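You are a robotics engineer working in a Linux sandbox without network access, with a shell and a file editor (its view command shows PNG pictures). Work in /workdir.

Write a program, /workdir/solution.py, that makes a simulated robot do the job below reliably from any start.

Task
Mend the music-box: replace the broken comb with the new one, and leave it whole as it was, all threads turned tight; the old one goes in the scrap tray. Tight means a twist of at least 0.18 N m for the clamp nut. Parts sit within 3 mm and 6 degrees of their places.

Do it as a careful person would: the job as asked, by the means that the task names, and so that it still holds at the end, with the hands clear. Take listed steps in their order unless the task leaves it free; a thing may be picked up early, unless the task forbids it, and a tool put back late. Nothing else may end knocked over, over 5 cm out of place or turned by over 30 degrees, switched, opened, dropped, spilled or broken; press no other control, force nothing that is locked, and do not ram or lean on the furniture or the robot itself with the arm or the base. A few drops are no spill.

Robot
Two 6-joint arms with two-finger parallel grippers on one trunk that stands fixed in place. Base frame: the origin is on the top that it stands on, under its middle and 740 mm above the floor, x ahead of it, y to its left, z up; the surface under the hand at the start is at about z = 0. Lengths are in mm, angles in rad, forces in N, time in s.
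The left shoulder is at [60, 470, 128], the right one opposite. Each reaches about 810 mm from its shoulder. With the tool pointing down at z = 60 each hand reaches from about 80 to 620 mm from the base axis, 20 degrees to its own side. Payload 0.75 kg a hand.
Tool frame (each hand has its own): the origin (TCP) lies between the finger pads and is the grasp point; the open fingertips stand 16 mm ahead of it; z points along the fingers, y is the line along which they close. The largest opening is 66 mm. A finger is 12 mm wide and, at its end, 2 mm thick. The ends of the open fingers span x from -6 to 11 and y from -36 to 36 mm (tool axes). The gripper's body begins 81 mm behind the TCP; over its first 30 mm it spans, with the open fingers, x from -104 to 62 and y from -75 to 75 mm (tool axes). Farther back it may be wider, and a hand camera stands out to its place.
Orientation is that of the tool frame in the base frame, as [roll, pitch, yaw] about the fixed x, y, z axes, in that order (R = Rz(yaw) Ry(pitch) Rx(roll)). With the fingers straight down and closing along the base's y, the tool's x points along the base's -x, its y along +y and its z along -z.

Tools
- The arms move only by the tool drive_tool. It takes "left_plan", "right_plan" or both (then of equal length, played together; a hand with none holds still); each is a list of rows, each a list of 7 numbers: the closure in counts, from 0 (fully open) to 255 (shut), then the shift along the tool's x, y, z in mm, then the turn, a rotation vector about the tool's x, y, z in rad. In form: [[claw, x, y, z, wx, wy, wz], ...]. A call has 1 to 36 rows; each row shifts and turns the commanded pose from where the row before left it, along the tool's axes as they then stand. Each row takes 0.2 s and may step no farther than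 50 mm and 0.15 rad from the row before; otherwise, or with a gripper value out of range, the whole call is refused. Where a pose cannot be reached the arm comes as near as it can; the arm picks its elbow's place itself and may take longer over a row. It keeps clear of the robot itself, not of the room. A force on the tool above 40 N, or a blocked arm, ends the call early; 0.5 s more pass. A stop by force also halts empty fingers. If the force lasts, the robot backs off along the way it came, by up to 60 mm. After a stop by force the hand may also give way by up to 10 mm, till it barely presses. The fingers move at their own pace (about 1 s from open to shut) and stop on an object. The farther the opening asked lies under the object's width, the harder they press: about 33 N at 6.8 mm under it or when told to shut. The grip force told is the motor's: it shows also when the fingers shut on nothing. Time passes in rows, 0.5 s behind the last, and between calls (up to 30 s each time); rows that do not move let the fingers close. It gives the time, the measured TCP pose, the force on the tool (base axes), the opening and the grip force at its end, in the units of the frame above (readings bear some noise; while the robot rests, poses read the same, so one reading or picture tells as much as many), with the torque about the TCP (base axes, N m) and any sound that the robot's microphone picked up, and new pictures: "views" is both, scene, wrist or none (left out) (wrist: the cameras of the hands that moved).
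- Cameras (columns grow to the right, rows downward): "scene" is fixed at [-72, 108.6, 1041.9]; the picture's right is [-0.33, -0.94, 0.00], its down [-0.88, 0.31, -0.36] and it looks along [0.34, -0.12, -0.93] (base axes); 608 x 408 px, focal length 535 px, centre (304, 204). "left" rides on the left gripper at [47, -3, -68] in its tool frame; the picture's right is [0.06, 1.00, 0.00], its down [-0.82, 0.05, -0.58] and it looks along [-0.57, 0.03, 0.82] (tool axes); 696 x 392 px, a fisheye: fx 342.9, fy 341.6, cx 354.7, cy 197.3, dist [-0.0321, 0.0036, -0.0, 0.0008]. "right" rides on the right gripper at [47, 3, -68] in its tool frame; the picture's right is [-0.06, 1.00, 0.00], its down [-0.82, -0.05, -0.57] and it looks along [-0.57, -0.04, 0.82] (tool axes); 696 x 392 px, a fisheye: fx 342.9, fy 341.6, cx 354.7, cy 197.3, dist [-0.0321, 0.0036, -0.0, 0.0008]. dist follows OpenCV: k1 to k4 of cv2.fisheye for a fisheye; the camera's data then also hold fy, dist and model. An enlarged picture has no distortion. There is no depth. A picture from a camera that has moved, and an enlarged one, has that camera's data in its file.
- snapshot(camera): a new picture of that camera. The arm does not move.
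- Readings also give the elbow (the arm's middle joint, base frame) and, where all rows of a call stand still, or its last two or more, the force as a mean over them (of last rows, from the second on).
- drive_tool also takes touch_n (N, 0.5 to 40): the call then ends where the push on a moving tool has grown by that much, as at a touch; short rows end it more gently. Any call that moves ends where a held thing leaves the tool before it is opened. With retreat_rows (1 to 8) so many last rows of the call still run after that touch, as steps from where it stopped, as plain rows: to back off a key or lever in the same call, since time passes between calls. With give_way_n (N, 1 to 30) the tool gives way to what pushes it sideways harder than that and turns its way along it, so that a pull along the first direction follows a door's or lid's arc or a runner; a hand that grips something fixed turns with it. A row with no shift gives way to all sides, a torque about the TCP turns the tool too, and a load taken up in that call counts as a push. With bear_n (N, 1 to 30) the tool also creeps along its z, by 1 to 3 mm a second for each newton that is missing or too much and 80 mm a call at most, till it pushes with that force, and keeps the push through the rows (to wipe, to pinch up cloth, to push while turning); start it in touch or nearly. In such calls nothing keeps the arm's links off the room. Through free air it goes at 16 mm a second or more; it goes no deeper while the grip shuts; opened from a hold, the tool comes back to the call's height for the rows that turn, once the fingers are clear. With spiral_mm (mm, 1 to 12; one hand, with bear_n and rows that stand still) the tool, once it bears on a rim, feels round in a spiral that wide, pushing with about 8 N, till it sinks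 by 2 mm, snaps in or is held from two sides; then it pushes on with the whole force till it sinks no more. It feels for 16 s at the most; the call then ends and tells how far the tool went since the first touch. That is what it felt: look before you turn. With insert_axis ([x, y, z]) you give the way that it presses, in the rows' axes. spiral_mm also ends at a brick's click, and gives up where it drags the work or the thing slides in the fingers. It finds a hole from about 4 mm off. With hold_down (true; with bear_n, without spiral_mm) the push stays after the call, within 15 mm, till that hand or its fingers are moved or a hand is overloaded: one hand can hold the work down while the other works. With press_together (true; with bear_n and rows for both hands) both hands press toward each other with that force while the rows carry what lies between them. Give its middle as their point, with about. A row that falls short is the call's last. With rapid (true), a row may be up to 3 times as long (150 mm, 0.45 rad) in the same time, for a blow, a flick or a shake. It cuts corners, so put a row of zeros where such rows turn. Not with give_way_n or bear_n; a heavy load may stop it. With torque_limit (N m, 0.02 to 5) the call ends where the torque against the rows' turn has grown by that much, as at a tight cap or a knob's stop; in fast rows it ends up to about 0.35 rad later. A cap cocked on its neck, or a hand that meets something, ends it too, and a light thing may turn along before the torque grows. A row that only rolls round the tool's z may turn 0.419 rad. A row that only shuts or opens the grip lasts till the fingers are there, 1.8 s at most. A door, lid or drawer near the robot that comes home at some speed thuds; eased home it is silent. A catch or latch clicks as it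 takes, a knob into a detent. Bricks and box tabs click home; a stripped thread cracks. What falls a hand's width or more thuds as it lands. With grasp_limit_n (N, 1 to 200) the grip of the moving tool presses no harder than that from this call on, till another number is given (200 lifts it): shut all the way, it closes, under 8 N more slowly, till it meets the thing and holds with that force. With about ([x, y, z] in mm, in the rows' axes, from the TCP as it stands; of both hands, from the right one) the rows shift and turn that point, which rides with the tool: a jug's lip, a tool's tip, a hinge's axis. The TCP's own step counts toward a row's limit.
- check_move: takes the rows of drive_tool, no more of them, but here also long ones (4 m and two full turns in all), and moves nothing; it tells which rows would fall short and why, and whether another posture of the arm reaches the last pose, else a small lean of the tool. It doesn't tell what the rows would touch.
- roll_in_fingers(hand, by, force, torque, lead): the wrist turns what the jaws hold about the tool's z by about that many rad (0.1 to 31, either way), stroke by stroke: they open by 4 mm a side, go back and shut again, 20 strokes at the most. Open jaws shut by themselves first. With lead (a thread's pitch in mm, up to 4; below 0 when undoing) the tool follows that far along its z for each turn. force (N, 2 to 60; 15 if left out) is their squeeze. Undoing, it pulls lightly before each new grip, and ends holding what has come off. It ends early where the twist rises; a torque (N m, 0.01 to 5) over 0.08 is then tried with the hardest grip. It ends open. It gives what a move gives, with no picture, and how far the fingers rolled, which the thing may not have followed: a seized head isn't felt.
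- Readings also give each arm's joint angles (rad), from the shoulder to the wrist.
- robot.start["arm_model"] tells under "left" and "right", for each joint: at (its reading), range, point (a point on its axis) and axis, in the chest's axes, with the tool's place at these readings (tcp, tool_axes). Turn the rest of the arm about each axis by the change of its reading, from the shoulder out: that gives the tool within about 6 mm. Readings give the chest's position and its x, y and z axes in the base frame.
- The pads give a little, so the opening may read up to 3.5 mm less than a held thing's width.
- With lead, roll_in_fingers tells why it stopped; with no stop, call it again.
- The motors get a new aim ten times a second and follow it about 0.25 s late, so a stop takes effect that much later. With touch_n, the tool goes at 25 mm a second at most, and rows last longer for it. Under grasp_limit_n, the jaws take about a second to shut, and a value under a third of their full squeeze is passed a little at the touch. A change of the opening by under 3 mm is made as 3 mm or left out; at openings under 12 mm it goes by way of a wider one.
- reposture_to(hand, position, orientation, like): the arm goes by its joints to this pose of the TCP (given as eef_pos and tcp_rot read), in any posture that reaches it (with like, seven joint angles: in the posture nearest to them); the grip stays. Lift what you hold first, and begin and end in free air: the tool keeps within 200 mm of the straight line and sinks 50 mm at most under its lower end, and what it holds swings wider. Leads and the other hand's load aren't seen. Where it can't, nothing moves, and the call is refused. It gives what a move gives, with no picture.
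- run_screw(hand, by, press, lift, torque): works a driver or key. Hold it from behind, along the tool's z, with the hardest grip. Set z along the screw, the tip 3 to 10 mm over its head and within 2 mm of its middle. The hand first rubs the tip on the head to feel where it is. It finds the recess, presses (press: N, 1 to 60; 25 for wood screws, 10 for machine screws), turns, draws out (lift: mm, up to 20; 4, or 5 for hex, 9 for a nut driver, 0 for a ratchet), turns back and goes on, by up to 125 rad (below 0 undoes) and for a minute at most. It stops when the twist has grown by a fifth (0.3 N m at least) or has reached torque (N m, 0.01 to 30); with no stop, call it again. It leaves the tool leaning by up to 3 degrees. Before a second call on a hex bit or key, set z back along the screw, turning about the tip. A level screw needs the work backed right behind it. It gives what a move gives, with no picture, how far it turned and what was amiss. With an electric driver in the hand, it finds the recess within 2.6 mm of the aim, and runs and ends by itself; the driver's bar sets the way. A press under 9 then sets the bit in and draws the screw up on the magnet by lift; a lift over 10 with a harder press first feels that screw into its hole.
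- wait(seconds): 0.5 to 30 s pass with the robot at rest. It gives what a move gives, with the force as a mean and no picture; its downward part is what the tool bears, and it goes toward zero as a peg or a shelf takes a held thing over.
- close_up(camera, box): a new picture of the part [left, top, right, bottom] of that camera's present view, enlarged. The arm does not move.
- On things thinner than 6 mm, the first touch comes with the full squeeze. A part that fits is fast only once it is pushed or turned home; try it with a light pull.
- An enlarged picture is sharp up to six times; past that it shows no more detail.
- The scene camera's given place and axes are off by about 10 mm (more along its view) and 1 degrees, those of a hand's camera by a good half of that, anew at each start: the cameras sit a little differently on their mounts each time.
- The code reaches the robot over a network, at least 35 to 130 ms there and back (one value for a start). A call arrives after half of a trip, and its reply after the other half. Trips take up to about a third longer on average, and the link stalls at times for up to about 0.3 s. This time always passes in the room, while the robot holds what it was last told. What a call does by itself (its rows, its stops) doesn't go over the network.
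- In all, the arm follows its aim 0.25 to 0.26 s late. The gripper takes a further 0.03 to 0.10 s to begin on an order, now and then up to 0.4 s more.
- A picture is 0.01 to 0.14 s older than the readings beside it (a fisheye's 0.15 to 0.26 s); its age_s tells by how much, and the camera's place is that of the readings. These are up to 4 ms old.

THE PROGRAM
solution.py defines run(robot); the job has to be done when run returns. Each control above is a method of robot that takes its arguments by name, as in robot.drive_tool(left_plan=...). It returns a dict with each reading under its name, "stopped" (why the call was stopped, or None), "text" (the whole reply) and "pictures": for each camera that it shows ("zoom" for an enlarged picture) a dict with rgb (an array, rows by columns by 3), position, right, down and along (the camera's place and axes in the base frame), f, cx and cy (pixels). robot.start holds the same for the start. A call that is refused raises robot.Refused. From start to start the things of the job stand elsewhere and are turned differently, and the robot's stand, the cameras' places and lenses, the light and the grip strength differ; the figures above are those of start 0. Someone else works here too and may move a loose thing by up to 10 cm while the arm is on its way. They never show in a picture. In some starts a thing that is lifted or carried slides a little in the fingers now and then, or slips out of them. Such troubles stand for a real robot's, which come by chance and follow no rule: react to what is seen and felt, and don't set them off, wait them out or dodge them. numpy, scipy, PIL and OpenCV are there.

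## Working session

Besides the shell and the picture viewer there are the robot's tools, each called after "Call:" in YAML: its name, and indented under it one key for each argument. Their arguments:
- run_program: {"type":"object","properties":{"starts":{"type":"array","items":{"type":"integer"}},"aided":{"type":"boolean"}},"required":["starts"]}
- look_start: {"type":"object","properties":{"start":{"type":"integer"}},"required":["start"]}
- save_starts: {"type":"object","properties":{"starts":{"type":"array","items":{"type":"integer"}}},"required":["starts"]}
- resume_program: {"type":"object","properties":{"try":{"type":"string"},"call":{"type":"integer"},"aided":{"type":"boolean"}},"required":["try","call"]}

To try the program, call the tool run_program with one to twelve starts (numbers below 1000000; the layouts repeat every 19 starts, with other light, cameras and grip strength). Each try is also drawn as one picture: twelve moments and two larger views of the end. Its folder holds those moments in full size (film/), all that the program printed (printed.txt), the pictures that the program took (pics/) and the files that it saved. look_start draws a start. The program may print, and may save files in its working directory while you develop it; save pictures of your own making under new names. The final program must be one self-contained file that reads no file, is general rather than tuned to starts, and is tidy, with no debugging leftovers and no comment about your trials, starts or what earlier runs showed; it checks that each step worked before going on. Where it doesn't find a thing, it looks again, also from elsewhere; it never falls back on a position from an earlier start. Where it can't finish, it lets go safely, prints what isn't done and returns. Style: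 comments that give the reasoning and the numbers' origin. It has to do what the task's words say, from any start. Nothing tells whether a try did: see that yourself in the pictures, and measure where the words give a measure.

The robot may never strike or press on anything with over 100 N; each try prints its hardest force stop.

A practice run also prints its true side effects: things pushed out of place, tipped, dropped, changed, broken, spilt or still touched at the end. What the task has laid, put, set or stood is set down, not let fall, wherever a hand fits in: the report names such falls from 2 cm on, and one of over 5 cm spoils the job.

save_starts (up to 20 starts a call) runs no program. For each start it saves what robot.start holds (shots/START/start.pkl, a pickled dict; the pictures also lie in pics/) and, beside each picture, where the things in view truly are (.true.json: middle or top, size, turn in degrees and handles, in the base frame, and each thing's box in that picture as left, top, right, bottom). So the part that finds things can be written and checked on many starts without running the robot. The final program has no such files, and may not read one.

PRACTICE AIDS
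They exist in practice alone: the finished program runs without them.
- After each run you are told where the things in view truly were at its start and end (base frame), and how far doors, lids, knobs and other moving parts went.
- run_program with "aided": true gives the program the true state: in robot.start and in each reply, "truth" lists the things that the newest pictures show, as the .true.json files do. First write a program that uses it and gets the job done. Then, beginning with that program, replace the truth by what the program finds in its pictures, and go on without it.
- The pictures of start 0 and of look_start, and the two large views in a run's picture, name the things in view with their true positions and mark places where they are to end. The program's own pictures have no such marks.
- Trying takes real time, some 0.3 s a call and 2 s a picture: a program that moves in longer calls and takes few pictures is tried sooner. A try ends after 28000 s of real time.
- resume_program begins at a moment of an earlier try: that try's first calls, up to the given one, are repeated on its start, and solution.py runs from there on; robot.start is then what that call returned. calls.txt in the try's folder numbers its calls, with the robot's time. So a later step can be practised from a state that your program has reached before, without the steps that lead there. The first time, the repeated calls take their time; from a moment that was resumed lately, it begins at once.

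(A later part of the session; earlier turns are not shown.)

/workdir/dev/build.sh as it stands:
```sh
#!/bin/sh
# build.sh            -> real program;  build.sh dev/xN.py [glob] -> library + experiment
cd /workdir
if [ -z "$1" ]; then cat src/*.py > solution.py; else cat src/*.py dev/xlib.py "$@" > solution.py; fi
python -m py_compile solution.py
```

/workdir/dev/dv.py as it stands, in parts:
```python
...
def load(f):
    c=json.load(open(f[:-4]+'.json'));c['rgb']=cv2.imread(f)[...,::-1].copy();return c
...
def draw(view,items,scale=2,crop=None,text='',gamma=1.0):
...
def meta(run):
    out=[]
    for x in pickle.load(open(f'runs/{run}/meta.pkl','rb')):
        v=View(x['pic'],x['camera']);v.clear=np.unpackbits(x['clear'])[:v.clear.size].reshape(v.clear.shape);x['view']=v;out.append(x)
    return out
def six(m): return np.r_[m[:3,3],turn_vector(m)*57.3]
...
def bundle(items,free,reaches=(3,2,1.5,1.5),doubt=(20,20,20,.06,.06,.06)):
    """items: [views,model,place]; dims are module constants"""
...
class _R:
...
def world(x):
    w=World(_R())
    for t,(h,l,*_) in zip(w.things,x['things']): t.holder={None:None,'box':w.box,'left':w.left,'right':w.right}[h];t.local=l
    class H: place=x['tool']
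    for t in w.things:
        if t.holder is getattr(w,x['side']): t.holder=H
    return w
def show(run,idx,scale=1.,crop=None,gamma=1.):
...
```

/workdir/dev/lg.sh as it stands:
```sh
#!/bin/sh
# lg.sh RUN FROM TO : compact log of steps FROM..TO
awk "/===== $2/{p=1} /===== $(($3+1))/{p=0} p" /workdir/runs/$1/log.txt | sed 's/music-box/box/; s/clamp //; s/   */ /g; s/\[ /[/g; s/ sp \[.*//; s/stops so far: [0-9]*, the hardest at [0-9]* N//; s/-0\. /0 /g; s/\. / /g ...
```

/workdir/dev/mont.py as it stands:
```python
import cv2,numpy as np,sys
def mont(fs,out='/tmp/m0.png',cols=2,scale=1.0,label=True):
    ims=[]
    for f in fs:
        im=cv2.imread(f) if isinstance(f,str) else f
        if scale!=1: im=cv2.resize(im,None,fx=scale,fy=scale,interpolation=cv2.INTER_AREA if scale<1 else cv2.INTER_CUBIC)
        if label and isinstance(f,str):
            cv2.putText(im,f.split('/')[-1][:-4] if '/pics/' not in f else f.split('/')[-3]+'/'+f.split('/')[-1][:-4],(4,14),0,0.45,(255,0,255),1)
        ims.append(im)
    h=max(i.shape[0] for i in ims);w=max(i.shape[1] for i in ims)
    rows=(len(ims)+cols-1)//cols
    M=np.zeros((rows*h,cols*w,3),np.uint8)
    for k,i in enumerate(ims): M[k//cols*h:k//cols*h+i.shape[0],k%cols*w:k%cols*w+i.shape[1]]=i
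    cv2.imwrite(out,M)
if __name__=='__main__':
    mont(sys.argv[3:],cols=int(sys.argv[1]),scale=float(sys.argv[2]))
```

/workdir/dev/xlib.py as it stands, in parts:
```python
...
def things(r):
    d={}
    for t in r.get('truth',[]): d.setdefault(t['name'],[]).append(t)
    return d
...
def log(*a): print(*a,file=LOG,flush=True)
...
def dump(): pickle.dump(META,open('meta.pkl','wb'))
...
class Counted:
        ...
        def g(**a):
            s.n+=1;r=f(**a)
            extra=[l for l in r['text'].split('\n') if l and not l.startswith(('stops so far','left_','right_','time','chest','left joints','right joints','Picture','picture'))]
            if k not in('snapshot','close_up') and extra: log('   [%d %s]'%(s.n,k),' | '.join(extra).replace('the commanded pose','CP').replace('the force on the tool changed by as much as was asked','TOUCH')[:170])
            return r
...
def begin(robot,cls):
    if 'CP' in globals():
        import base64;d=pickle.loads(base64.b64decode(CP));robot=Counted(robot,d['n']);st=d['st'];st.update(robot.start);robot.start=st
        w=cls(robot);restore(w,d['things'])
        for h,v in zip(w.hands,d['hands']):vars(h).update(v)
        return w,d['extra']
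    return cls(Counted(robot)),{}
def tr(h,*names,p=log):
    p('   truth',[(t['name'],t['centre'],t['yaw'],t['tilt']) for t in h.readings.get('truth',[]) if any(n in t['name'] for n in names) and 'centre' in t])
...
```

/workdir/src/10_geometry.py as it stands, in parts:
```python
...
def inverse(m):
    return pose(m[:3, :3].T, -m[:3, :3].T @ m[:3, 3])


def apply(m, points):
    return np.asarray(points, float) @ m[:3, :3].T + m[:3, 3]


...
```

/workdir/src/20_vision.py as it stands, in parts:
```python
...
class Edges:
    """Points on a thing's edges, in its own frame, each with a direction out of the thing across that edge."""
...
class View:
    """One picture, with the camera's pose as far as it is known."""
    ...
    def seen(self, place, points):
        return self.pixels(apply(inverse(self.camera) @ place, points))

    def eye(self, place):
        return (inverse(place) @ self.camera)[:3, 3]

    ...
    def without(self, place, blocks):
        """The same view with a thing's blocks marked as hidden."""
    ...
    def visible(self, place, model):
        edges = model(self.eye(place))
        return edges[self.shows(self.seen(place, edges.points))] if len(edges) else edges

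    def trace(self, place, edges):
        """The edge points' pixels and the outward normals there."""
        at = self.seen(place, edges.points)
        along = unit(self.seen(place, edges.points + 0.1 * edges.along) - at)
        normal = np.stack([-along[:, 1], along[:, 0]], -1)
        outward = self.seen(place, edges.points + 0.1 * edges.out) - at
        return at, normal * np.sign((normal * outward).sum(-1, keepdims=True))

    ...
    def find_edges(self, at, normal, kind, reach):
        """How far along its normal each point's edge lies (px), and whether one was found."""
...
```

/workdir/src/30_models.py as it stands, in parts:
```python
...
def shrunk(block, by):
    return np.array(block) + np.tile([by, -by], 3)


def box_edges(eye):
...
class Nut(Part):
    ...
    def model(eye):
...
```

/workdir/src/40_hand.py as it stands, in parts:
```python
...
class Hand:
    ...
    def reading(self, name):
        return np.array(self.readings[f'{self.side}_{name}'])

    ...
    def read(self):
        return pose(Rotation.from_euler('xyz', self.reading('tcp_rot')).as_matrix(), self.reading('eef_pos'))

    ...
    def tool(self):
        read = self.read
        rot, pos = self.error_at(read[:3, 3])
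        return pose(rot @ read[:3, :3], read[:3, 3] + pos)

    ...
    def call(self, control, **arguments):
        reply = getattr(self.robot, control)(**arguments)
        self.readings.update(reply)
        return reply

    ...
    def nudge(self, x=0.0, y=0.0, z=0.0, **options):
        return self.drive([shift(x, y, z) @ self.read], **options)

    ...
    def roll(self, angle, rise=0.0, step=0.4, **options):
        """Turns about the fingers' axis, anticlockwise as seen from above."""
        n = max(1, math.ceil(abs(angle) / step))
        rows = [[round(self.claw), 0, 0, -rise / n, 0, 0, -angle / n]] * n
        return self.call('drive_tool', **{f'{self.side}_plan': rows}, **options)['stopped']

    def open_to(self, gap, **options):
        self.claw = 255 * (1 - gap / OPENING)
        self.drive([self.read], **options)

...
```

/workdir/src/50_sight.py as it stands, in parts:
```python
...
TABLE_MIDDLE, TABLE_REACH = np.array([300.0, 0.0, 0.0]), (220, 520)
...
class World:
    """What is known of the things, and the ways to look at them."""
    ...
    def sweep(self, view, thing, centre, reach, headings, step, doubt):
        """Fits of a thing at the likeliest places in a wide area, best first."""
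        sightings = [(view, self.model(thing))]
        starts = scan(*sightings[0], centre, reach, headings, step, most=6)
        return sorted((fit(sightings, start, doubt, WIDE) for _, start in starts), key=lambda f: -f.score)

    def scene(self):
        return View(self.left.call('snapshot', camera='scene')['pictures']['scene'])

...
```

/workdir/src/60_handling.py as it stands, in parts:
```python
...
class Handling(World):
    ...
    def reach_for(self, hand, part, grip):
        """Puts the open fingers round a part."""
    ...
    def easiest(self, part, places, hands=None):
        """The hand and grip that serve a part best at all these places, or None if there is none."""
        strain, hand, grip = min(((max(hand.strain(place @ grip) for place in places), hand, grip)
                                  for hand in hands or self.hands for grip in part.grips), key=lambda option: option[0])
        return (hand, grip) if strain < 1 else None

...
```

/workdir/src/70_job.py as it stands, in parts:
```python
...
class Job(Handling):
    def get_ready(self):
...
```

```bash
cd /workdir && dev/lg.sh 019_start0 5 8 | grep -E "holes|=====|part|stroke|stopped" | cut -c1-150
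```

```text
===== 5 fit the new comb
 holes new comb [1.42 -1.21 59.82 1.42 -1.14 59.02] F [-3.1 -8.8 -1.8] T [-0.52 0.01 0.08] z 116.9
 holes new comb [-2.61 2.77 34.49 -2.61 3.05 33.67] F [0.6 -0.8 1.8] T [-0.4 0.09 0.04] z 91.6
 holes new comb [-0.05 -0.19 30.32 -0.05 -0.22 30.4 ] F [0.2 1.2 1.6] T [-0.46 0.07 0.03] z 88.7
 holes new comb [0.26 -0.37 19.71 0.26 -0.39 19.69] F [0.6 1.8 2 ] T [-0.49 0.06 0.05] z 77.8
 [260 drive_tool] stopped in row 23 (right hand): the force on the tool changed by as much as was asked; the commanded pose now lies on the row's line
 #46 t=433 part r new comb 0.60 n=73 [0 0.2 0.7 0.2 -0.1 0 ]
===== 6 put back the bar
 holes bar [-1.82 3.64 51.63 -1.83 3.18 50.72] F [-3.7 -10.8 -4.8] T [0.32 -0.08 0.01] z 120.5
 holes bar [-2.14 0.84 23.73 -2.14 0.87 23.46] F [0.5 2 2.8] T [-0.31 0.13 0.01] z 92.9
 holes bar [-0.3 -0.63 19.2 -0.3 -0.56 19.44] F [-0.6 -3.9 -0.1] T [0.25 -0.05 -0.02] z 88.9
 holes bar [-1.15 -0.07 10.86 -1.15 -0.04 10.62] F [0.6 0.4 4.1] T [-0.34 0.14 0.04] z 80.0
 #57 t=488 part r bar 0.63 n=86 [-0.3 0.3 -1.9 -1.2 -2 0 ]
===== 7 tighten a nut
 #58 t=495 part r nut 0.66 n=38 [52.5 -1.4 -33.8 0 0 0.3]
 #59 t=498 part r nut 0.76 n=43 [52.6 -1.4 -33.8 0 0 0.3]
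 #60 t=502 part r nut 0.49 n=30 [51.8 -1.3 -33.8 0 0 0.3]
 #61 t=507 part r nut 0.63 n=37 [51.9 -1.2 -33.7 0 0 0.3]
 holes nut [0.18 2.07 36.64] F [-3 -8.3 -2.5] T [0.34 -0.14 -0.01] z 113.3
 holes nut [-2.47 1.49 15.69] F [-0.3 -1.6 1.9] T [0.03 0.02 -0.02] z 92.5
 holes nut [0.39 0.12 10.41] F [1.5 2.6 3.6] T [-0.34 0.09 0.05] z 87.1
 holes nut [0.17 0.85 5.91] F [1.1 1.7 11.8] T [-0.52 0.12 0.06] z 83.9
 [345 drive_tool]  | stopped in row 6 (right hand): the force on the tool passed its limit at 40 N (the readings are from after the stop); the command
 [346 drive_tool]  | stopped in row 8 (right hand): the held thing left the tool; the commanded pose is now the measured one
 stroke nut 0 F [-0.9 -1 -1.7] T [0.28 -0.05 -0.02] z 80.5
 #68 t=550 part r nut 0.49 n=30 [0.1 0.1 6.1 0 0 0 ]
===== 8 tighten a nut
 #69 t=560 part l nut 0.68 n=39 [-54.1 -0.5 -33.8 0 0 -0.5]
 #70 t=564 part l nut 0.74 n=42 [-54.2 -0.6 -33.8 0 0 -0.5]
 #71 t=568 part l nut 0.70 n=40 [-54.2 -0.6 -33.8 0 0 -0.5]
 #72 t=573 part l nut 0.72 n=41 [-54.1 -0.5 -33.8 0 0 -0.5]
 holes nut [-0.56 -8.09 41.65] F [-1.3 7.9 -1.8] T [-0.1 0.07 0.02] z 122.8
 holes nut [3.21 1.01 15.85] F [0.7 -2.4 4.6] T [0.23 0.14 0.01] z 97.0
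 holes nut [-0.27 0.21 11.71] F [0 -1.9 4.7] T [0.22 0.14 0.05] z 92.9
 holes nut [0.61 0.14 6.4 ] F [0.9 -4.5 6.5] T [0.18 0.15 0.06] z 87.0
 stroke nut 0 F [3.2 -5.5 0.1] T [0.26 0.06 0.08] z 85.2
 stroke nut 1 F [1.9 -6.8 4.9] T [-0.01 0.05 0.05] z 84.0
 stroke nut 2 F [1.1 -5.3 1.4] T [0.12 0.01 0.02] z 83.1
 stroke nut 3 F [0.3 -2.3 2.1] T [-0.08 0.04 0.06] z 82.0
 stroke nut 4 F [1.4 -5.9 1.4] T [-0.16 0.05 0.05] z 81.2
 stroke nut 5 F [0.5 -4 3.9] T [-0.27 0.01 0.09] z 80.9
 stroke nut 6 F [0.2 -1.2 -0.2] T [-0.37 0.04 0.07] z 80.3
 stroke nut 7 F [-1.1 5 0.3] T [-0.52 0.07 0.04] z 80.5
 [421 drive_tool]  | stopped in row 10 (left hand): the torque grew by the amount asked; the commanded pose is now the measured one
 stroke nut 8 F [-2.5 9.9 0.1] T [-0.21 -0.11 -0.18] z 80.6
 #79 t=690 part l nut 0.42 n=27 [0.2 0.1 0.5 0 0 0 ]
```

```bash
cd /workdir && cat > /tmp/a.py <<'E'
exec(open('dev/dv.py').read())
ims=show('019_start8',[49],2,gamma=.7)
cv2.imwrite('/tmp/m0.png',ims[0])
M=meta('019_start8');print(six(M[49]['things'][6][1]),six(M[49]['things'][5][1]))
E
python /tmp/a.py
```

```text
[ 95.76 -36.84  26.2   -0.01   0.     0.07] [-99.59 -35.99  26.2   -0.     0.     0.1 ]
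```

View /tmp/m0.png

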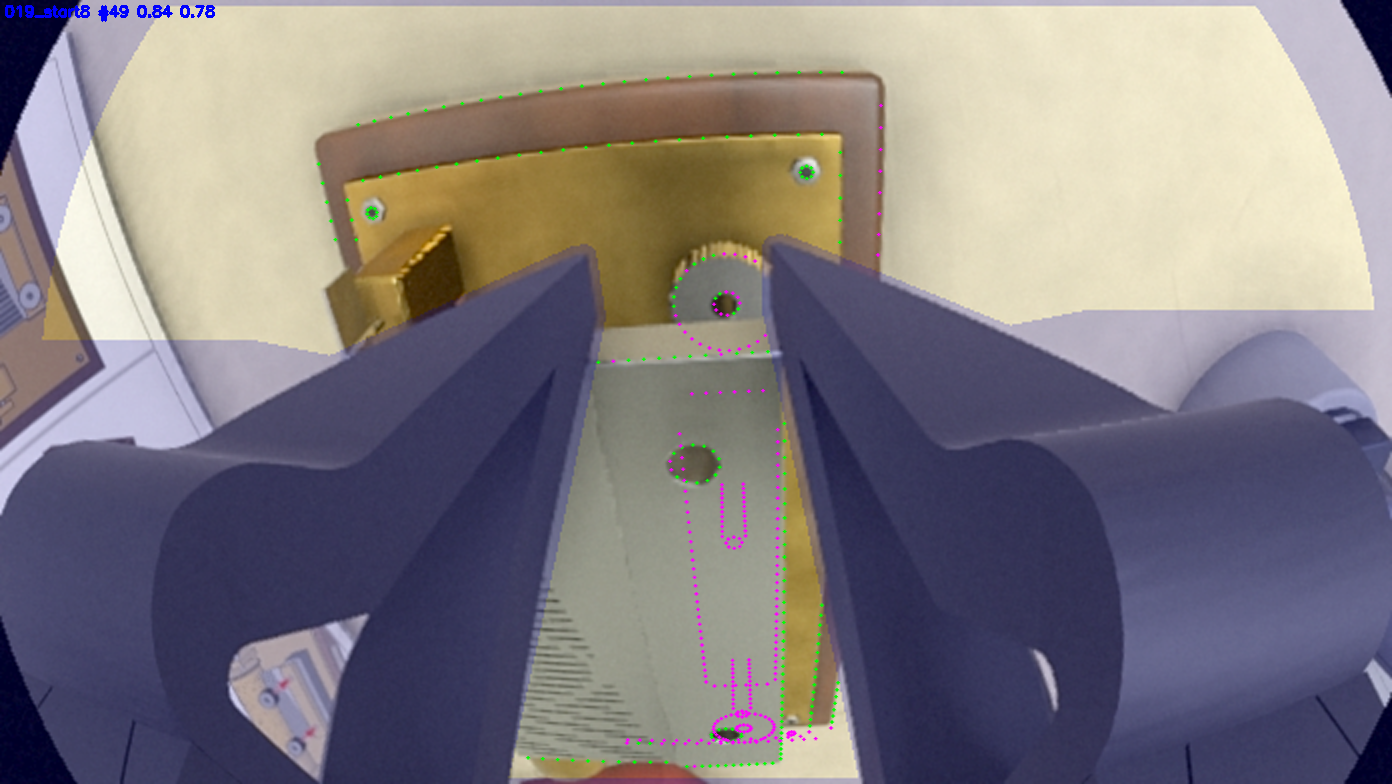

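```bash
cd /workdir && sed -n 338,347p runs/019_start0/calls.txt; cat > solution.py <<'E'
import numpy as np
def run(robot):
    r=robot.start
    def say(r): print(r['right_eef_pos'],r['right_force'],r['right_wrist_torque'],r['right_finger_gap'],r['right_joint angles'][-1],(r['stopped'] or '')[30:70],[(t['centre'],t['yaw'],t['tilt']) for t in r.get('truth',[]) if 'nut' in t['name'] and t['centre'][2]>50])
    say(r)
    for k in range(7):
        r=robot.drive_tool(right_plan=[[255,0,0,0,0,0,-0.38]],views='wrist');say(r)
E
```

```text
338 530.8 s wait
339 530.9 s snapshot
340 533.3 s drive_tool
341 534.3 s drive_tool
342 535.4 s drive_tool
343 536.5 s wait
344 536.6 s snapshot
345 538.5 s drive_tool
346 541.3 s drive_tool
347 542.5 s drive_tool
```

Call:
resume_program:
  try: "019_start0"
  call: 344
  aided: true

```text
start 0: the program ran to its end; ended at 543 s after 7 calls; force stops 0; side effects: mbox nut is still touched; picture: runs/023_start0/film.png
truly, at the start (base frame, mm): musical box middle [203.0, -20.0, 40.0], turned -65.0 degrees; new comb middle [418.0, -257.0, 5.0], turned -79.0 degrees; clamp bar middle [170.0, -35.0, 56.0], turned -65.0 degrees; clamp nut middle [153.0, 3.0, 67.0], turned -65.0 degrees; clamp nut middle [188.0, -73.0, 67.0], turned -65.0 degrees; broken comb middle [190.0, -26.0, 47.0], turned -65.0 degrees; scrap tray inside top [280.0, 303.0, 4.0], turned -104.0 degrees; scrap tray middle [280.0, 303.0, 13.0], turned -104.0 degrees; leaflet middle [610.0, 67.0, 133.0], turned -81.0 degrees
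truly, at the end (base frame, mm): musical box middle [203.0, -19.0, 40.0], turned -65.0 degrees; new comb middle [190.0, -24.0, 47.0], turned -65.0 degrees; clamp bar middle [170.0, -33.0, 56.0], turned -65.0 degrees; clamp nut middle [129.0, 53.0, 33.0], turned 100.0 degrees; clamp nut middle [188.0, -72.0, 73.0], turned -54.0 degrees; broken comb middle [289.0, 292.0, 9.0], turned -104.0 degrees; scrap tray inside top [280.0, 303.0, 4.0], turned -104.0 degrees; scrap tray middle [280.0, 303.0, 13.0], turned -104.0 degrees; leaflet middle [610.0, 67.0, 133.0], turned -81.0 degrees
[184.3, -72.7, 83.1] [0.5, 2.0, 10.6] [-0.52, 0.13, 0.03] 23.7 0.836  [([188.0, -73.0, 73.0], -50.0, 0)]
[181.7, -75.2, 82.5] [-3.0, -4.9, 14.0] [0.1, -0.11, -0.33] 23.7 0.496  [([188.0, -73.0, 73.0], -49.0, 0)]
[180.8, -79.6, 81.8] [-4.8, -16.2, 16.9] [0.14, -0.07, -0.34] 21.8 0.119  [([188.0, -73.0, 73.0], -49.0, 0)]
[183.7, -80.7, 80.7] [-2.9, -14.3, 11.1] [-0.34, 0.32, -0.16] 22.1 -0.276  [([188.0, -73.0, 73.0], -49.0, 0)]
[187.3, -82.4, 79.9] [-2.8, -15.5, 10.5] [-0.22, 0.22, -0.36] 20.0 -0.634  [([188.0, -73.0, 73.0], -49.0, 0)]
[196.1, -85.8, 79.4] [1.1, -17.2, 9.2] [-0.41, 0.3, -0.13] 8.8 -1.044  [([188.0, -72.0, 73.0], -49.0, 0)]
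[200.6, -84.3, 79.3] [-0.8, -1.7, 0.0] [0.18, -0.09, -0.02] 0.0 -1.419  the held thing left the tool; the comma [([188.0, -72.0, 73.0], -49.0, 0)]
[202.6, -85.2, 79.6] [-0.5, -4.3, -2.1] [0.19, -0.15, -0.02] 0.0 -1.791  [([188.0, -72.0, 73.0], -54.0, 0)]
```

```bash
cd /workdir
cat > /tmp/a.py <<'E'
exec(open('dev/dv.py').read())
import collections
def label(p):
    x,y,z=p
    if z<21.5: return 'wood'+('+y' if y>74 else '-y' if y<-74 else 'x')+('lo' if z<10 else 'hi')
    if abs(z-29)<.01 and abs(x)>120: return 'screw'
    if z<26.3 and (abs(x)>134 or abs(y)>66.5): return 'plate'+('+y' if y>66.5 else '-y' if y<-66.5 else 'x')+('lo' if z<24 else 'hi')
    if abs(abs(x)-61.8)<.01 or abs(y+48.9)<.01 or abs(y+22.3)<.01: return 'bed'+('x' if abs(abs(x)-61.8)<.01 else '-y' if y<-40 else '+y')+('lo' if z<30 else 'hi')
    if z==68: return 'studtop'
    return 'studside'
S=collections.defaultdict(list)
for run in ('019_start0','019_start5','019_start8','019_start13'):
    M=meta(run)
    for i,x in enumerate(M):
        if 'things' not in x: continue
        f={k:(p,s) for k,p,s in x['fits']}
        if 0 not in f or f[0][1]<.44: continue
        w=world(x);v=x['view'];p=f[0][0]
        held=[t for t in w.things if t.holder is not None and not isinstance(t.holder,Thing)]
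        for t in held: v=v.without(t.place,[shrunk(b,-1.5) for b in t.blocks])
        e=v.visible(p,w.model(w.box));at,n=v.trace(p,e);off,fd=v.find_edges(at,n,e.kind,3)
        mm=0.1/np.abs(((v.seen(p,e.points+.1*e.out)-at)*n).sum(1))
        side='rear' if abs(v.eye(p)[1]+36)>25 else 'end'
        for k in range(len(e)):
            if e.weight[k]==1: l=label(e.points[k])
            else:
                l='?'
                for t in w.things:
                    if t.holder is w.box:
                        q=apply(inverse(t.local),e.points[k])
                        if isinstance(t,Nut) and abs(q[2]-14)<.01 and np.hypot(*q[:2])<14: l='nut'+('hole' if np.hypot(*q[:2])<5 else 'rim')+('S' if t.local[2,3]>50 else 'P')
                        if t is w.bar and abs(q[2]-7.8)<.01: l='bar'+('x' if abs(q[0])>59.9 else '-y' if q[1]<-10.9 else '+y' if q[1]>10.9 else 'hole')
                        if isinstance(t,Comb) and (abs(q[2]-10)<.01 or abs(q[2]-9.45)<.01): l=t.name[:3]+('x' if abs(q[0])>59.8 else 'tx' if abs(q[0])>58 else '-y' if q[1]<-33.7 else '+y' if q[1]>34 else 'hole')
            S[l,side].append((fd[k],off[k],off[k]*mm[k]))
for k in sorted(S):
    a=np.array(S[k]);g=a[:,0]>0
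    if len(a)>40: print(f'{k[0]:10s}{k[1]:5s} n={len(a):5d} found {g.mean():.2f} good {(g&(abs(a[:,1])<1)).mean():.2f} px {np.median(a[g,1]) if g.any() else 0:5.2f} mm {np.median(a[g,2]) if g.any() else 0:5.2f} sd {a[g,1].std():.2f}')
E
cp /tmp/a.py dev/rates.py; python /tmp/a.py
```

```text
bar+y     end   n=  468 found 0.96 good 0.91 px  0.02 mm  0.01 sd 0.51
bar+y     rear  n= 1944 found 0.89 good 0.80 px -0.04 mm -0.02 sd 0.67
bar-y     end   n=  468 found 0.96 good 0.83 px -0.15 mm -0.06 sd 0.63
bar-y     rear  n= 3290 found 0.92 good 0.70 px -0.06 mm -0.02 sd 1.04
barhole   end   n=  336 found 0.38 good 0.13 px  1.16 mm  0.44 sd 1.16
barhole   rear  n= 1047 found 0.38 good 0.18 px  0.86 mm  0.36 sd 1.24
barx      end   n=  168 found 0.99 good 0.81 px  0.07 mm  0.02 sd 0.95
barx      rear  n=  815 found 0.49 good 0.29 px -0.34 mm -0.15 sd 1.21
bed+yhi   end   n=  171 found 0.68 good 0.09 px -2.17 mm -0.91 sd 1.36
bed-yhi   end   n=  668 found 0.70 good 0.26 px  1.32 mm  0.58 sd 0.91
bed-ylo   rear  n= 2688 found 0.77 good 0.73 px  0.14 mm  0.07 sd 0.47
bedxhi    rear  n=  167 found 0.38 good 0.22 px  0.21 mm  0.08 sd 1.30
bedxlo    end   n=  379 found 0.73 good 0.67 px -0.10 mm -0.04 sd 0.71
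bedxlo    rear  n=  219 found 0.50 good 0.44 px  0.08 mm  0.03 sd 0.76
bro-y     end   n= 1131 found 0.95 good 0.69 px -0.06 mm -0.03 sd 1.17
bro-y     rear  n= 2694 found 0.33 good 0.07 px  1.04 mm  0.57 sd 2.19
brohole   end   n=  504 found 0.53 good 0.22 px  0.64 mm  0.35 sd 1.53
brotx     end   n=  425 found 0.97 good 0.76 px  0.10 mm  0.06 sd 0.91
brotx     rear  n=  695 found 0.79 good 0.72 px -0.08 mm -0.06 sd 0.75
brox      end   n=  570 found 0.91 good 0.65 px -0.16 mm -0.07 sd 1.10
brox      rear  n=  446 found 0.89 good 0.75 px -0.08 mm -0.03 sd 0.93
new-y     end   n=   81 found 1.00 good 0.93 px -0.12 mm -0.04 sd 0.48
new-y     rear  n=  671 found 0.83 good 0.69 px  0.49 mm  0.20 sd 0.64
newtx     end   n=   79 found 0.99 good 0.71 px  0.35 mm  0.14 sd 0.86
newtx     rear  n=  106 found 0.94 good 0.81 px  0.06 mm  0.04 sd 0.78
newx      end   n=   73 found 0.92 good 0.60 px -0.40 mm -0.13 sd 0.97
newx      rear  n=  115 found 0.70 good 0.25 px -0.22 mm -0.10 sd 1.58
nutholeP  end   n=  853 found 0.97 good 0.87 px  0.03 mm  0.01 sd 0.65
nutholeP  rear  n=  478 found 0.98 good 0.91 px -0.04 mm -0.02 sd 0.58
nutholeS  rear  n=  859 found 0.95 good 0.95 px  0.02 mm  0.01 sd 0.29
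nutrimP   end   n= 2010 found 0.98 good 0.82 px -0.15 mm -0.07 sd 0.71
nutrimP   rear  n= 1238 found 0.97 good 0.84 px  0.00 mm  0.00 sd 0.73
nutrimS   rear  n= 2147 found 0.95 good 0.86 px  0.05 mm  0.03 sd 0.62
plate+ylo rear  n=   55 found 0.93 good 0.91 px  0.03 mm  0.02 sd 0.27
plate-yhi end   n= 1583 found 0.98 good 0.91 px -0.13 mm -0.08 sd 0.51
plate-yhi rear  n=   75 found 0.99 good 0.99 px  0.12 mm  0.09 sd 0.27
plate-ylo rear  n= 2775 found 0.95 good 0.83 px -0.04 mm -0.02 sd 0.92
platexhi  end   n=  435 found 0.87 good 0.56 px  0.32 mm  0.27 sd 1.14
platexhi  rear  n= 1901 found 0.91 good 0.86 px  0.07 mm  0.05 sd 0.52
platexlo  end   n=  122 found 0.99 good 0.87 px  0.07 mm  0.05 sd 0.83
screw     end   n=  320 found 0.86 good 0.69 px  0.04 mm  0.04 sd 0.86
screw     rear  n= 1157 found 0.99 good 0.94 px  0.10 mm  0.06 sd 0.51
studside  end   n=  853 found 0.99 good 0.78 px -0.04 mm -0.02 sd 0.83
studside  rear  n=  666 found 0.97 good 0.66 px -0.32 mm -0.14 sd 1.09
studtop   end   n=  432 found 0.96 good 0.80 px  0.05 mm  0.02 sd 0.82
studtop   rear  n=  566 found 0.95 good 0.72 px  0.14 mm  0.06 sd 0.97
wood+yhi  end   n=   61 found 1.00 good 0.75 px  0.09 mm  0.05 sd 0.79
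wood+ylo  rear  n=   63 found 0.95 good 0.68 px -0.27 mm -0.17 sd 1.16
wood-yhi  end   n= 1287 found 0.99 good 0.81 px  0.12 mm  0.06 sd 0.75
wood-yhi  rear  n=   97 found 0.98 good 0.90 px  0.09 mm  0.05 sd 0.55
wood-ylo  rear  n= 2125 found 1.00 good 0.99 px -0.06 mm -0.03 sd 0.25
woodxhi   end   n=  494 found 0.96 good 0.95 px -0.02 mm -0.02 sd 0.29
woodxhi   rear  n= 2165 found 1.00 good 0.98 px -0.01 mm -0.01 sd 0.30
woodxlo   end   n=  150 found 1.00 good 0.93 px -0.24 mm -0.18 sd 0.40
```

```bash
cd /workdir && cat > dev/ba2.py <<'E'
exec(open('dev/dv.py').read())
items=[]
for run in ('019_start0','019_start5','019_start8','019_start13'):
    M=meta(run);last=None
    for i,x in enumerate(M):
        if 'things' not in x: continue
        f={k:(p,s) for k,p,s in x['fits']}
        if 0 not in f or f[0][1]<.5: continue
        w=world(x);v=x['view'];p=f[0][0]
        e=v.eye(p)
        if last is not None and np.linalg.norm(e-last)<8: continue
        last=e
        held=[t for t in w.things if t.holder is not None and not isinstance(t.holder,Thing)]
        for t in held: v=v.without(t.place,[shrunk(b,-1.5) for b in t.blocks])
        for t in w.things[2:]: t.edges=lambda eye:Edges()
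        hid=None
        def mk(w,e0):
            full=box_edges(e0);vis=w.model(w.box)(e0)
            sel=np.array([ (np.abs(vis.points-q).sum(1)<1e-6).any() for q in full.points])
            def m(eye):
                e=box_edges(e0)
                return e[sel] if len(e)==len(sel) else e[:0]
            return m
        items.append([[v],mk(w,e),p])
print(len(items))
_line=line
import builtins
# keep the number of points fixed while sizes change
def line(a,b,out,kind,pitch=4.,weight=1.):
    a,b=np.array(a,float),np.array(b,float);L=np.linalg.norm(b-a)
    key=(pitch,round(L/12));n=NP.setdefault(key,max(1,int(round(L/pitch))))
    return _line(a,b,out,kind,L/n,weight)
NP={}
for it in items: it[1](None)
bundle(items,[('WOOD',1,0),('WOOD',3,2),('WOOD',4),('WOOD',5),('PLATE',1,0),('PLATE',3,2),('PLATE',4),('BED',1,0),('BED',2),('BED',3),('BED',5),'STUD_Y','STUD_TOP','SCREW_X','SCREW_Y','SCREW_TOP'],reaches=(3,3,2,2,1.5))
E
time python dev/ba2.py
```

```text
104
3 0.828 0.213 {"('WOOD', 1, 0)": 149.31, "('WOOD', 3, 2)": 79.37, "('WOOD', 4)": 8.09, "('WOOD', 5)": 21.23, "('PLATE', 1, 0)": 134.47, "('PLATE', 3, 2)": 66.97, "('PLATE', 4)": 23.27, "('BED', 1, 0)": 61.78, "('BED', 2)": -48.86, "('BED', 3)": -22.74, "('BED', 5)": 45.1, 'STUD_Y': -35.98, 'STUD_TOP': 68.08, 'SCREW_X': 125.91, 'SCREW_Y': 58.02, 'SCREW_TOP': 28.97}
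3 0.849 0.18 {"('WOOD', 1, 0)": 149.37, "('WOOD', 3, 2)": 79.47, "('WOOD', 4)": 10.12, "('WOOD', 5)": 21.23, "('PLATE', 1, 0)": 134.56, "('PLATE', 3, 2)": 67.01, "('PLATE', 4)": 23.64, "('BED', 1, 0)": 61.76, "('BED', 2)": -48.86, "('BED', 3)": -23.11, "('BED', 5)": 47.98, 'STUD_Y': -36.02, 'STUD_TOP': 68.16, 'SCREW_X': 125.98, 'SCREW_Y': 58.03, 'SCREW_TOP': 28.94}Traceback (most recent call last):
  File "/workdir/dev/ba2.py", line 35, in <module>
    bundle(items,[('WOOD',1,0),('WOOD',3,2),('WOOD',4),('WOOD',5),('PLATE',1,0),('PLATE',3,2),('PLATE',4),('BED',1,0),('BED',2),('BED',3),('BED',5),'STUD_Y','STUD_TOP','SCREW_X','SCREW_Y','SCREW_TOP'],reaches=(3,3,2,2,1.5))
    ~~~~~~^^^^^^^^^^^^^^^^^^^^^^^^^^^^^^^^^^^^^^^^^^^^^^^^^^^^^^^^^^^^^^^^^^^^^^^^^^^^^^^^^^^^^^^^^^^^^^^^^^^^^^^^^^^^^^^^^^^^^^^^^^^^^^^^^^^^^^^^^^^^^^^^^^^^^^^^^^^^^^^^^^^^^^^^^^^^^^^^^^^^^^^^^^^^^^^^^^^^^^^^^^^^^^^^^^^^^
  File "<string>", line 58, in bundle
  File "/workdir/src/20_vision.py", line 158, in shows
    return self.sample(self.clear, pixels, nearest=True) > 0
           ~~~~~~~~~~~^^^^^^^^^^^^^^^^^^^^^^^^^^^^^^^^^^
  File "/workdir/src/20_vision.py", line 153, in sample
    grid = pixels.reshape(len(pixels), -1, 2).astype(np.float32)
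           ~~~~~~~~~~~~~~^^^^^^^^^^^^^^^^^^^^
ValueError: cannot reshape array of size 0 into shape (0,newaxis,2)

real	0m8.916s
user	0m7.754s
sys	0m1.359s
```

```bash
cd /workdir && cat > /tmp/a.py <<'E'
exec(open('dev/dv.py').read())
ims=[]
for run in ('019_start0','019_start5','019_start8','019_start13'):
    M=meta(run)
    idx=[i for i,x in enumerate(M) if any(k>=5 and x['things'][k][0] in('left','right') for k,_,_ in x['fits'])]
    pick=[idx[0],idx[len(idx)//2],idx[-1]]
    ims+=show(run,pick,2.5,crop=(270,70,440,215))
cv2.imwrite('/tmp/m0.png',np.vstack([np.hstack(ims[k:k+3]) for k in range(0,12,3)]))
E
python /tmp/a.py
```

```text
(no output)
```

View /tmp/m0.png

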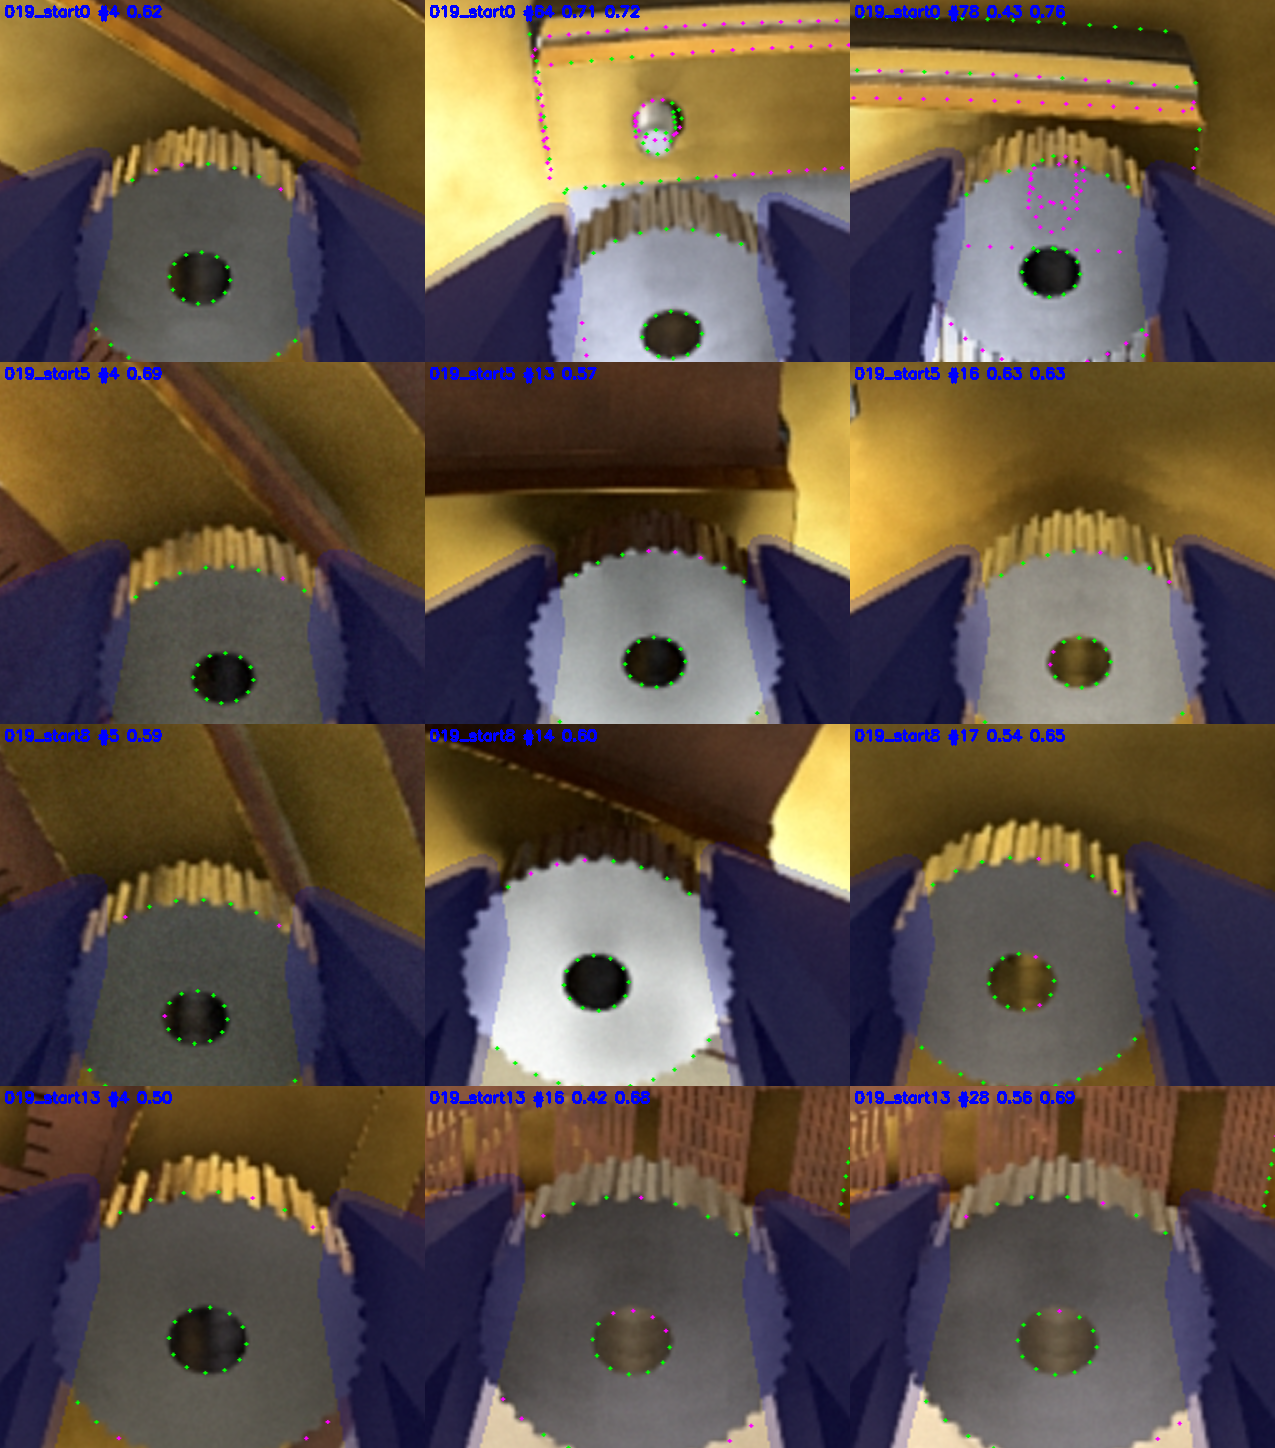

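```bash
cd /workdir && for s in 5 8 0; do dev/lg.sh 019_start$s 4 4 | grep -E "nestle|held|part|Trouble|stopped" | head -16 | cut -c1-140; echo; done; ls runs/019_start8/pics | head -5; cat > /tmp/a.py <<'E'
exec(open('dev/dv.py').read())
f=sorted(glob.glob('runs/019_start8/pics/*scene.png'))[-1];print(f)
v=View(load(f));w=World(_R())
fits=w.sweep(v,w.new,TABLE_MIDDLE,TABLE_REACH,np.radians(range(0,360,6)),3.0,[20,20,8,.015,.015,.1])
for x in fits: print(round(x.score,2),x.count,six(x.place))
cv2.imwrite('/tmp/m0.png',draw(v,[(w.model(w.new),x.place) for x in fits],2))
E
python /tmp/a.py
```

```text
 #25 t=313 part l broken comb 0.70 n=88 [0 0.1 -0.1 0 -0.3 0 ]
 #26 t=317 part l broken comb 0.64 n=79 [0 -0.1 0 0 -0.1 0 ]
 #27 t=321 part l broken comb 0.57 n=68 [0 0 -0.1 0.4 0.1 0.2]
 #28 t=325 part l broken comb 0.61 n=72 [0 -0.1 0 0.2 0 0.3]
 #29 t=328 part l broken comb 0.62 n=74 [0 -0.1 -0.1 -0.1 0 0.1]
 nestle broken comb [4.57 1.34 -2.76 0 -0.01 -0.01] F [0.6 -0.7 2.9] T [0.31 0.04 -0.04] z 61.9
 #30 t=331 part l broken comb 0.60 n=71 [0 -0.2 0.6 -0.3 0.5 -0.1]
 nestle broken comb [-1.67 0.18 -1.08 0 -0.01 -0.01] F [-3.9 13.1 0.1] T [-0.28 -0.18 0.02] z 61.2
 self.take(hand, part, grip)
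 self.shut_on(hand, part)
 raise Trouble(f'the jaws shut to {gap:.1f} mm on the {part.name}')
<run_path>.Trouble: the jaws shut to 25.5 mm on the broken comb

 #28 t=337 part l broken comb 0.65 n=81 [0 -0.1 0 -0.4 -0.6 0.1]
 #29 t=341 part l broken comb 0.64 n=78 [0 0 -0.1 0.3 -0.1 0.1]
 #30 t=345 part l broken comb 0.61 n=73 [0 0 0.1 -0.6 -0.2 0.1]
 #31 t=348 part l broken comb 0.60 n=71 [0 0 -0.1 0 0.1 0 ]
 nestle broken comb [5.02 0.27 -2.27 0.01 -0.01 0 ] F [1.6 -2.3 4 ] T [0.3 -0.01 0.01] z 61.5
 #32 t=352 part l broken comb 0.64 n=76 [0 0 0.1 0 0.3 -0.2]
 nestle broken comb [-0.42 1.88 -0.14 0 0 -0.01] F [-4.3 13.1 -0.8] T [-0.27 0 0 ] z 59.6
 #33 t=354 part l broken comb 0.67 n=79 [0.1 0.1 0.7 -0.4 0.9 -1 ]
 nestle broken comb [-1.54 1.9 0.8 -0.01 -0.01 -0.03] F [-1.8 7.6 3.8] T [-0.12 -0.23 0.04] z 59.9
 #34 t=358 part l broken comb 0.63 n=70 [0 -0.2 0.6 -0.7 0.8 -0.7]
 nestle broken comb [-0.87 -0.69 0.38 0 0.01 0.01] F [-3.3 12.1 -0.6] T [-0.23 -0.12 -0.02] z 60.3
 #35 t=360 held l broken comb 0.60 n=68 [-0.8 -0.1 0.4 0.7 0.2 0.9] gap 24.5
 #36 t=367 held l broken comb 0.85 n=93 [-0.5 -0.1 0.1 0.5 -0.4 1 ] gap 24.5
 #37 t=373 held l broken comb 0.85 n=92 [-0.4 0.2 -0.1 0.8 -0.7 0.9] gap 24.5
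 #38 t=376 held l broken comb 0.72 n=80 [-0.6 0.2 0.1 0.4 -0.9 1.1] gap 24.5
 #39 t=381 held l broken comb 0.70 n=78 [-0.5 0.2 0.1 0.4 -1.1 1.1] gap 24.5

 #24 t=317 part l broken comb 0.67 n=82 [0 0 -0.1 -0.2 -0.2 0 ]
 #25 t=320 part l broken comb 0.64 n=79 [0 -0.1 -0.3 0 0 0.2]
 #26 t=325 part l broken comb 0.68 n=80 [0 0.2 -0.3 0.2 -0.1 0.4]
 #27 t=328 part l broken comb 0.69 n=82 [0 0.1 -0.5 -0.2 0 0.3]
 nestle broken comb [4.83 2.19 -2.5 -0.01 0 0 ] F [-0.8 1 3.9] T [0.17 0.15 0.03] z 61.3
 #28 t=331 part l broken comb 0.59 n=70 [0 0.1 0.3 -0.1 0.7 0.1]
 nestle broken comb [-1.23 -1.15 0.13 0 -0.01 -0.01] F [-2.4 8.7 2.5] T [-0.19 -0.19 0.03] z 60.0
 #29 t=334 held l broken comb 0.57 n=65 [-1.1 -0.5 -0.1 -0.7 -0.1 -1.6] gap 25.0
 #30 t=341 held l broken comb 0.87 n=95 [-0.8 -0.3 -0.3 0.1 -1.1 -1.4] gap 25.0
 #31 t=348 held l broken comb 0.66 n=75 [-0.4 -0.3 -0.3 0.2 -1.7 -1.4] gap 25.0
 #32 t=351 held l broken comb 0.73 n=82 [-0.4 -0.3 -0.2 0.2 -2 -1.4] gap 25.0
 #33 t=355 held l broken comb 0.66 n=75 [-0.3 -0.3 -0.3 0.2 -2.3 -1.4] gap 25.0
 [216 drive_tool] stopped in row 36 (left hand): the force on the tool changed by as much as was asked; the commanded pose now lies on the r

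000_left.json
000_left.png
000_right.json
000_right.png
000_scene.json
runs/019_start8/pics/004_scene.png
0.59 90 [288.2   45.7    8.61   1.29  -1.63  89.02]
0.48 74 [299.59  55.04   0.07  -0.41   0.37 -94.08]
0.47 73 [294.71  27.06   4.03   0.42  -0.85  89.79]
0.39 63 [277.21  44.15   0.03  -0.1    0.49  40.4 ]
0.39 62 [297.86  23.19   4.06  -0.1    0.14  -2.32]
0.29 48 [ 284.77   34.92   -0.52   -1.61    0.11 -172.73]
```

View /tmp/m0.png

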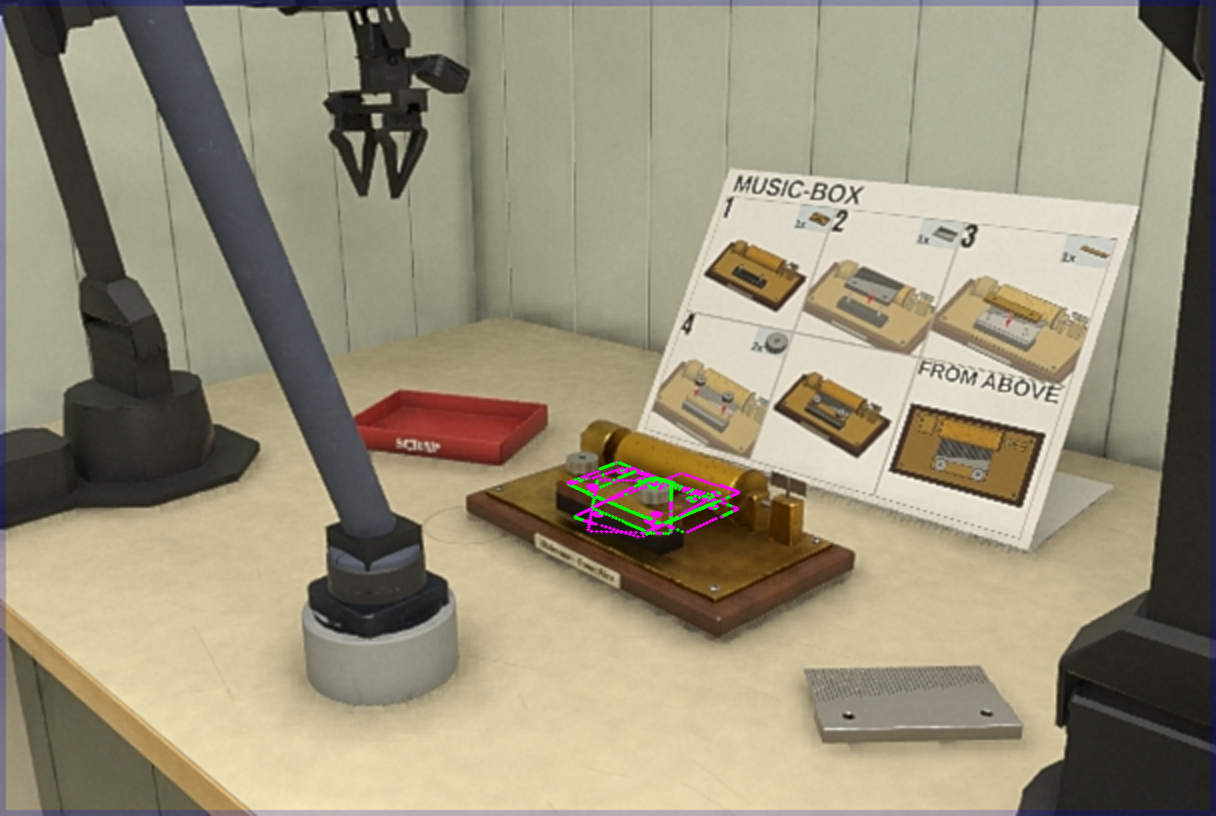

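```bash
cd /workdir && cat > dev/x12.py <<'E'
import traceback
def run(robot):
    w,X=begin(robot,Job);nut=w.nuts[1]
    try:
        w.get_ready()
        hand, grip = w.easiest(nut, [nut.place])
        w.reach_for(hand, nut, grip);hand.open_to(0);print('grip',hand.reading('grasp_force'),hand.gap)
        def T(): return round(float(hand.reading('wrist_torque')[2]),2)
        def J(): return float(hand.reading('joint angles')[-1])
        def sweep(a,n):
            j=J();o=[]
            for k in range(n): hand.roll(a);o.append((round(abs(J()-j),2),T()))
            print('roll',a,o)
        z=hand.tool[2,3];o=[]
        for k in range(6):
            hand.nudge(z=1.6);o.append((round(float(hand.tool[2,3]-z),1),float(hand.reading('force')[2])))
        print('pull',o);hand.call('snapshot',camera=hand.side);tr(hand,'box',p=print)
        hand.nudge(z=-9.6+3,step=2);hand.open_to(33);hand.open_to(0)
        sweep(.03,9);hand.roll(.5)
        s=hand.roll(-2,step=.3,torque_limit=.24);print(T(),s and s[:70])
        hand.open_to(33);hand.roll(1);hand.open_to(0);j=J()
        s=hand.roll(-1,step=.1,torque_limit=.24);print(T(),J()-j,s and s[:70])
        hand.open_to(33);hand.open_to(0)
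        sweep(.03,9)
    except Exception as e:
        print('FAILED',repr(e));log(traceback.format_exc())
    finally: dump()
E
dev/build.sh dev/x12.py
```

```text
(no output)
```

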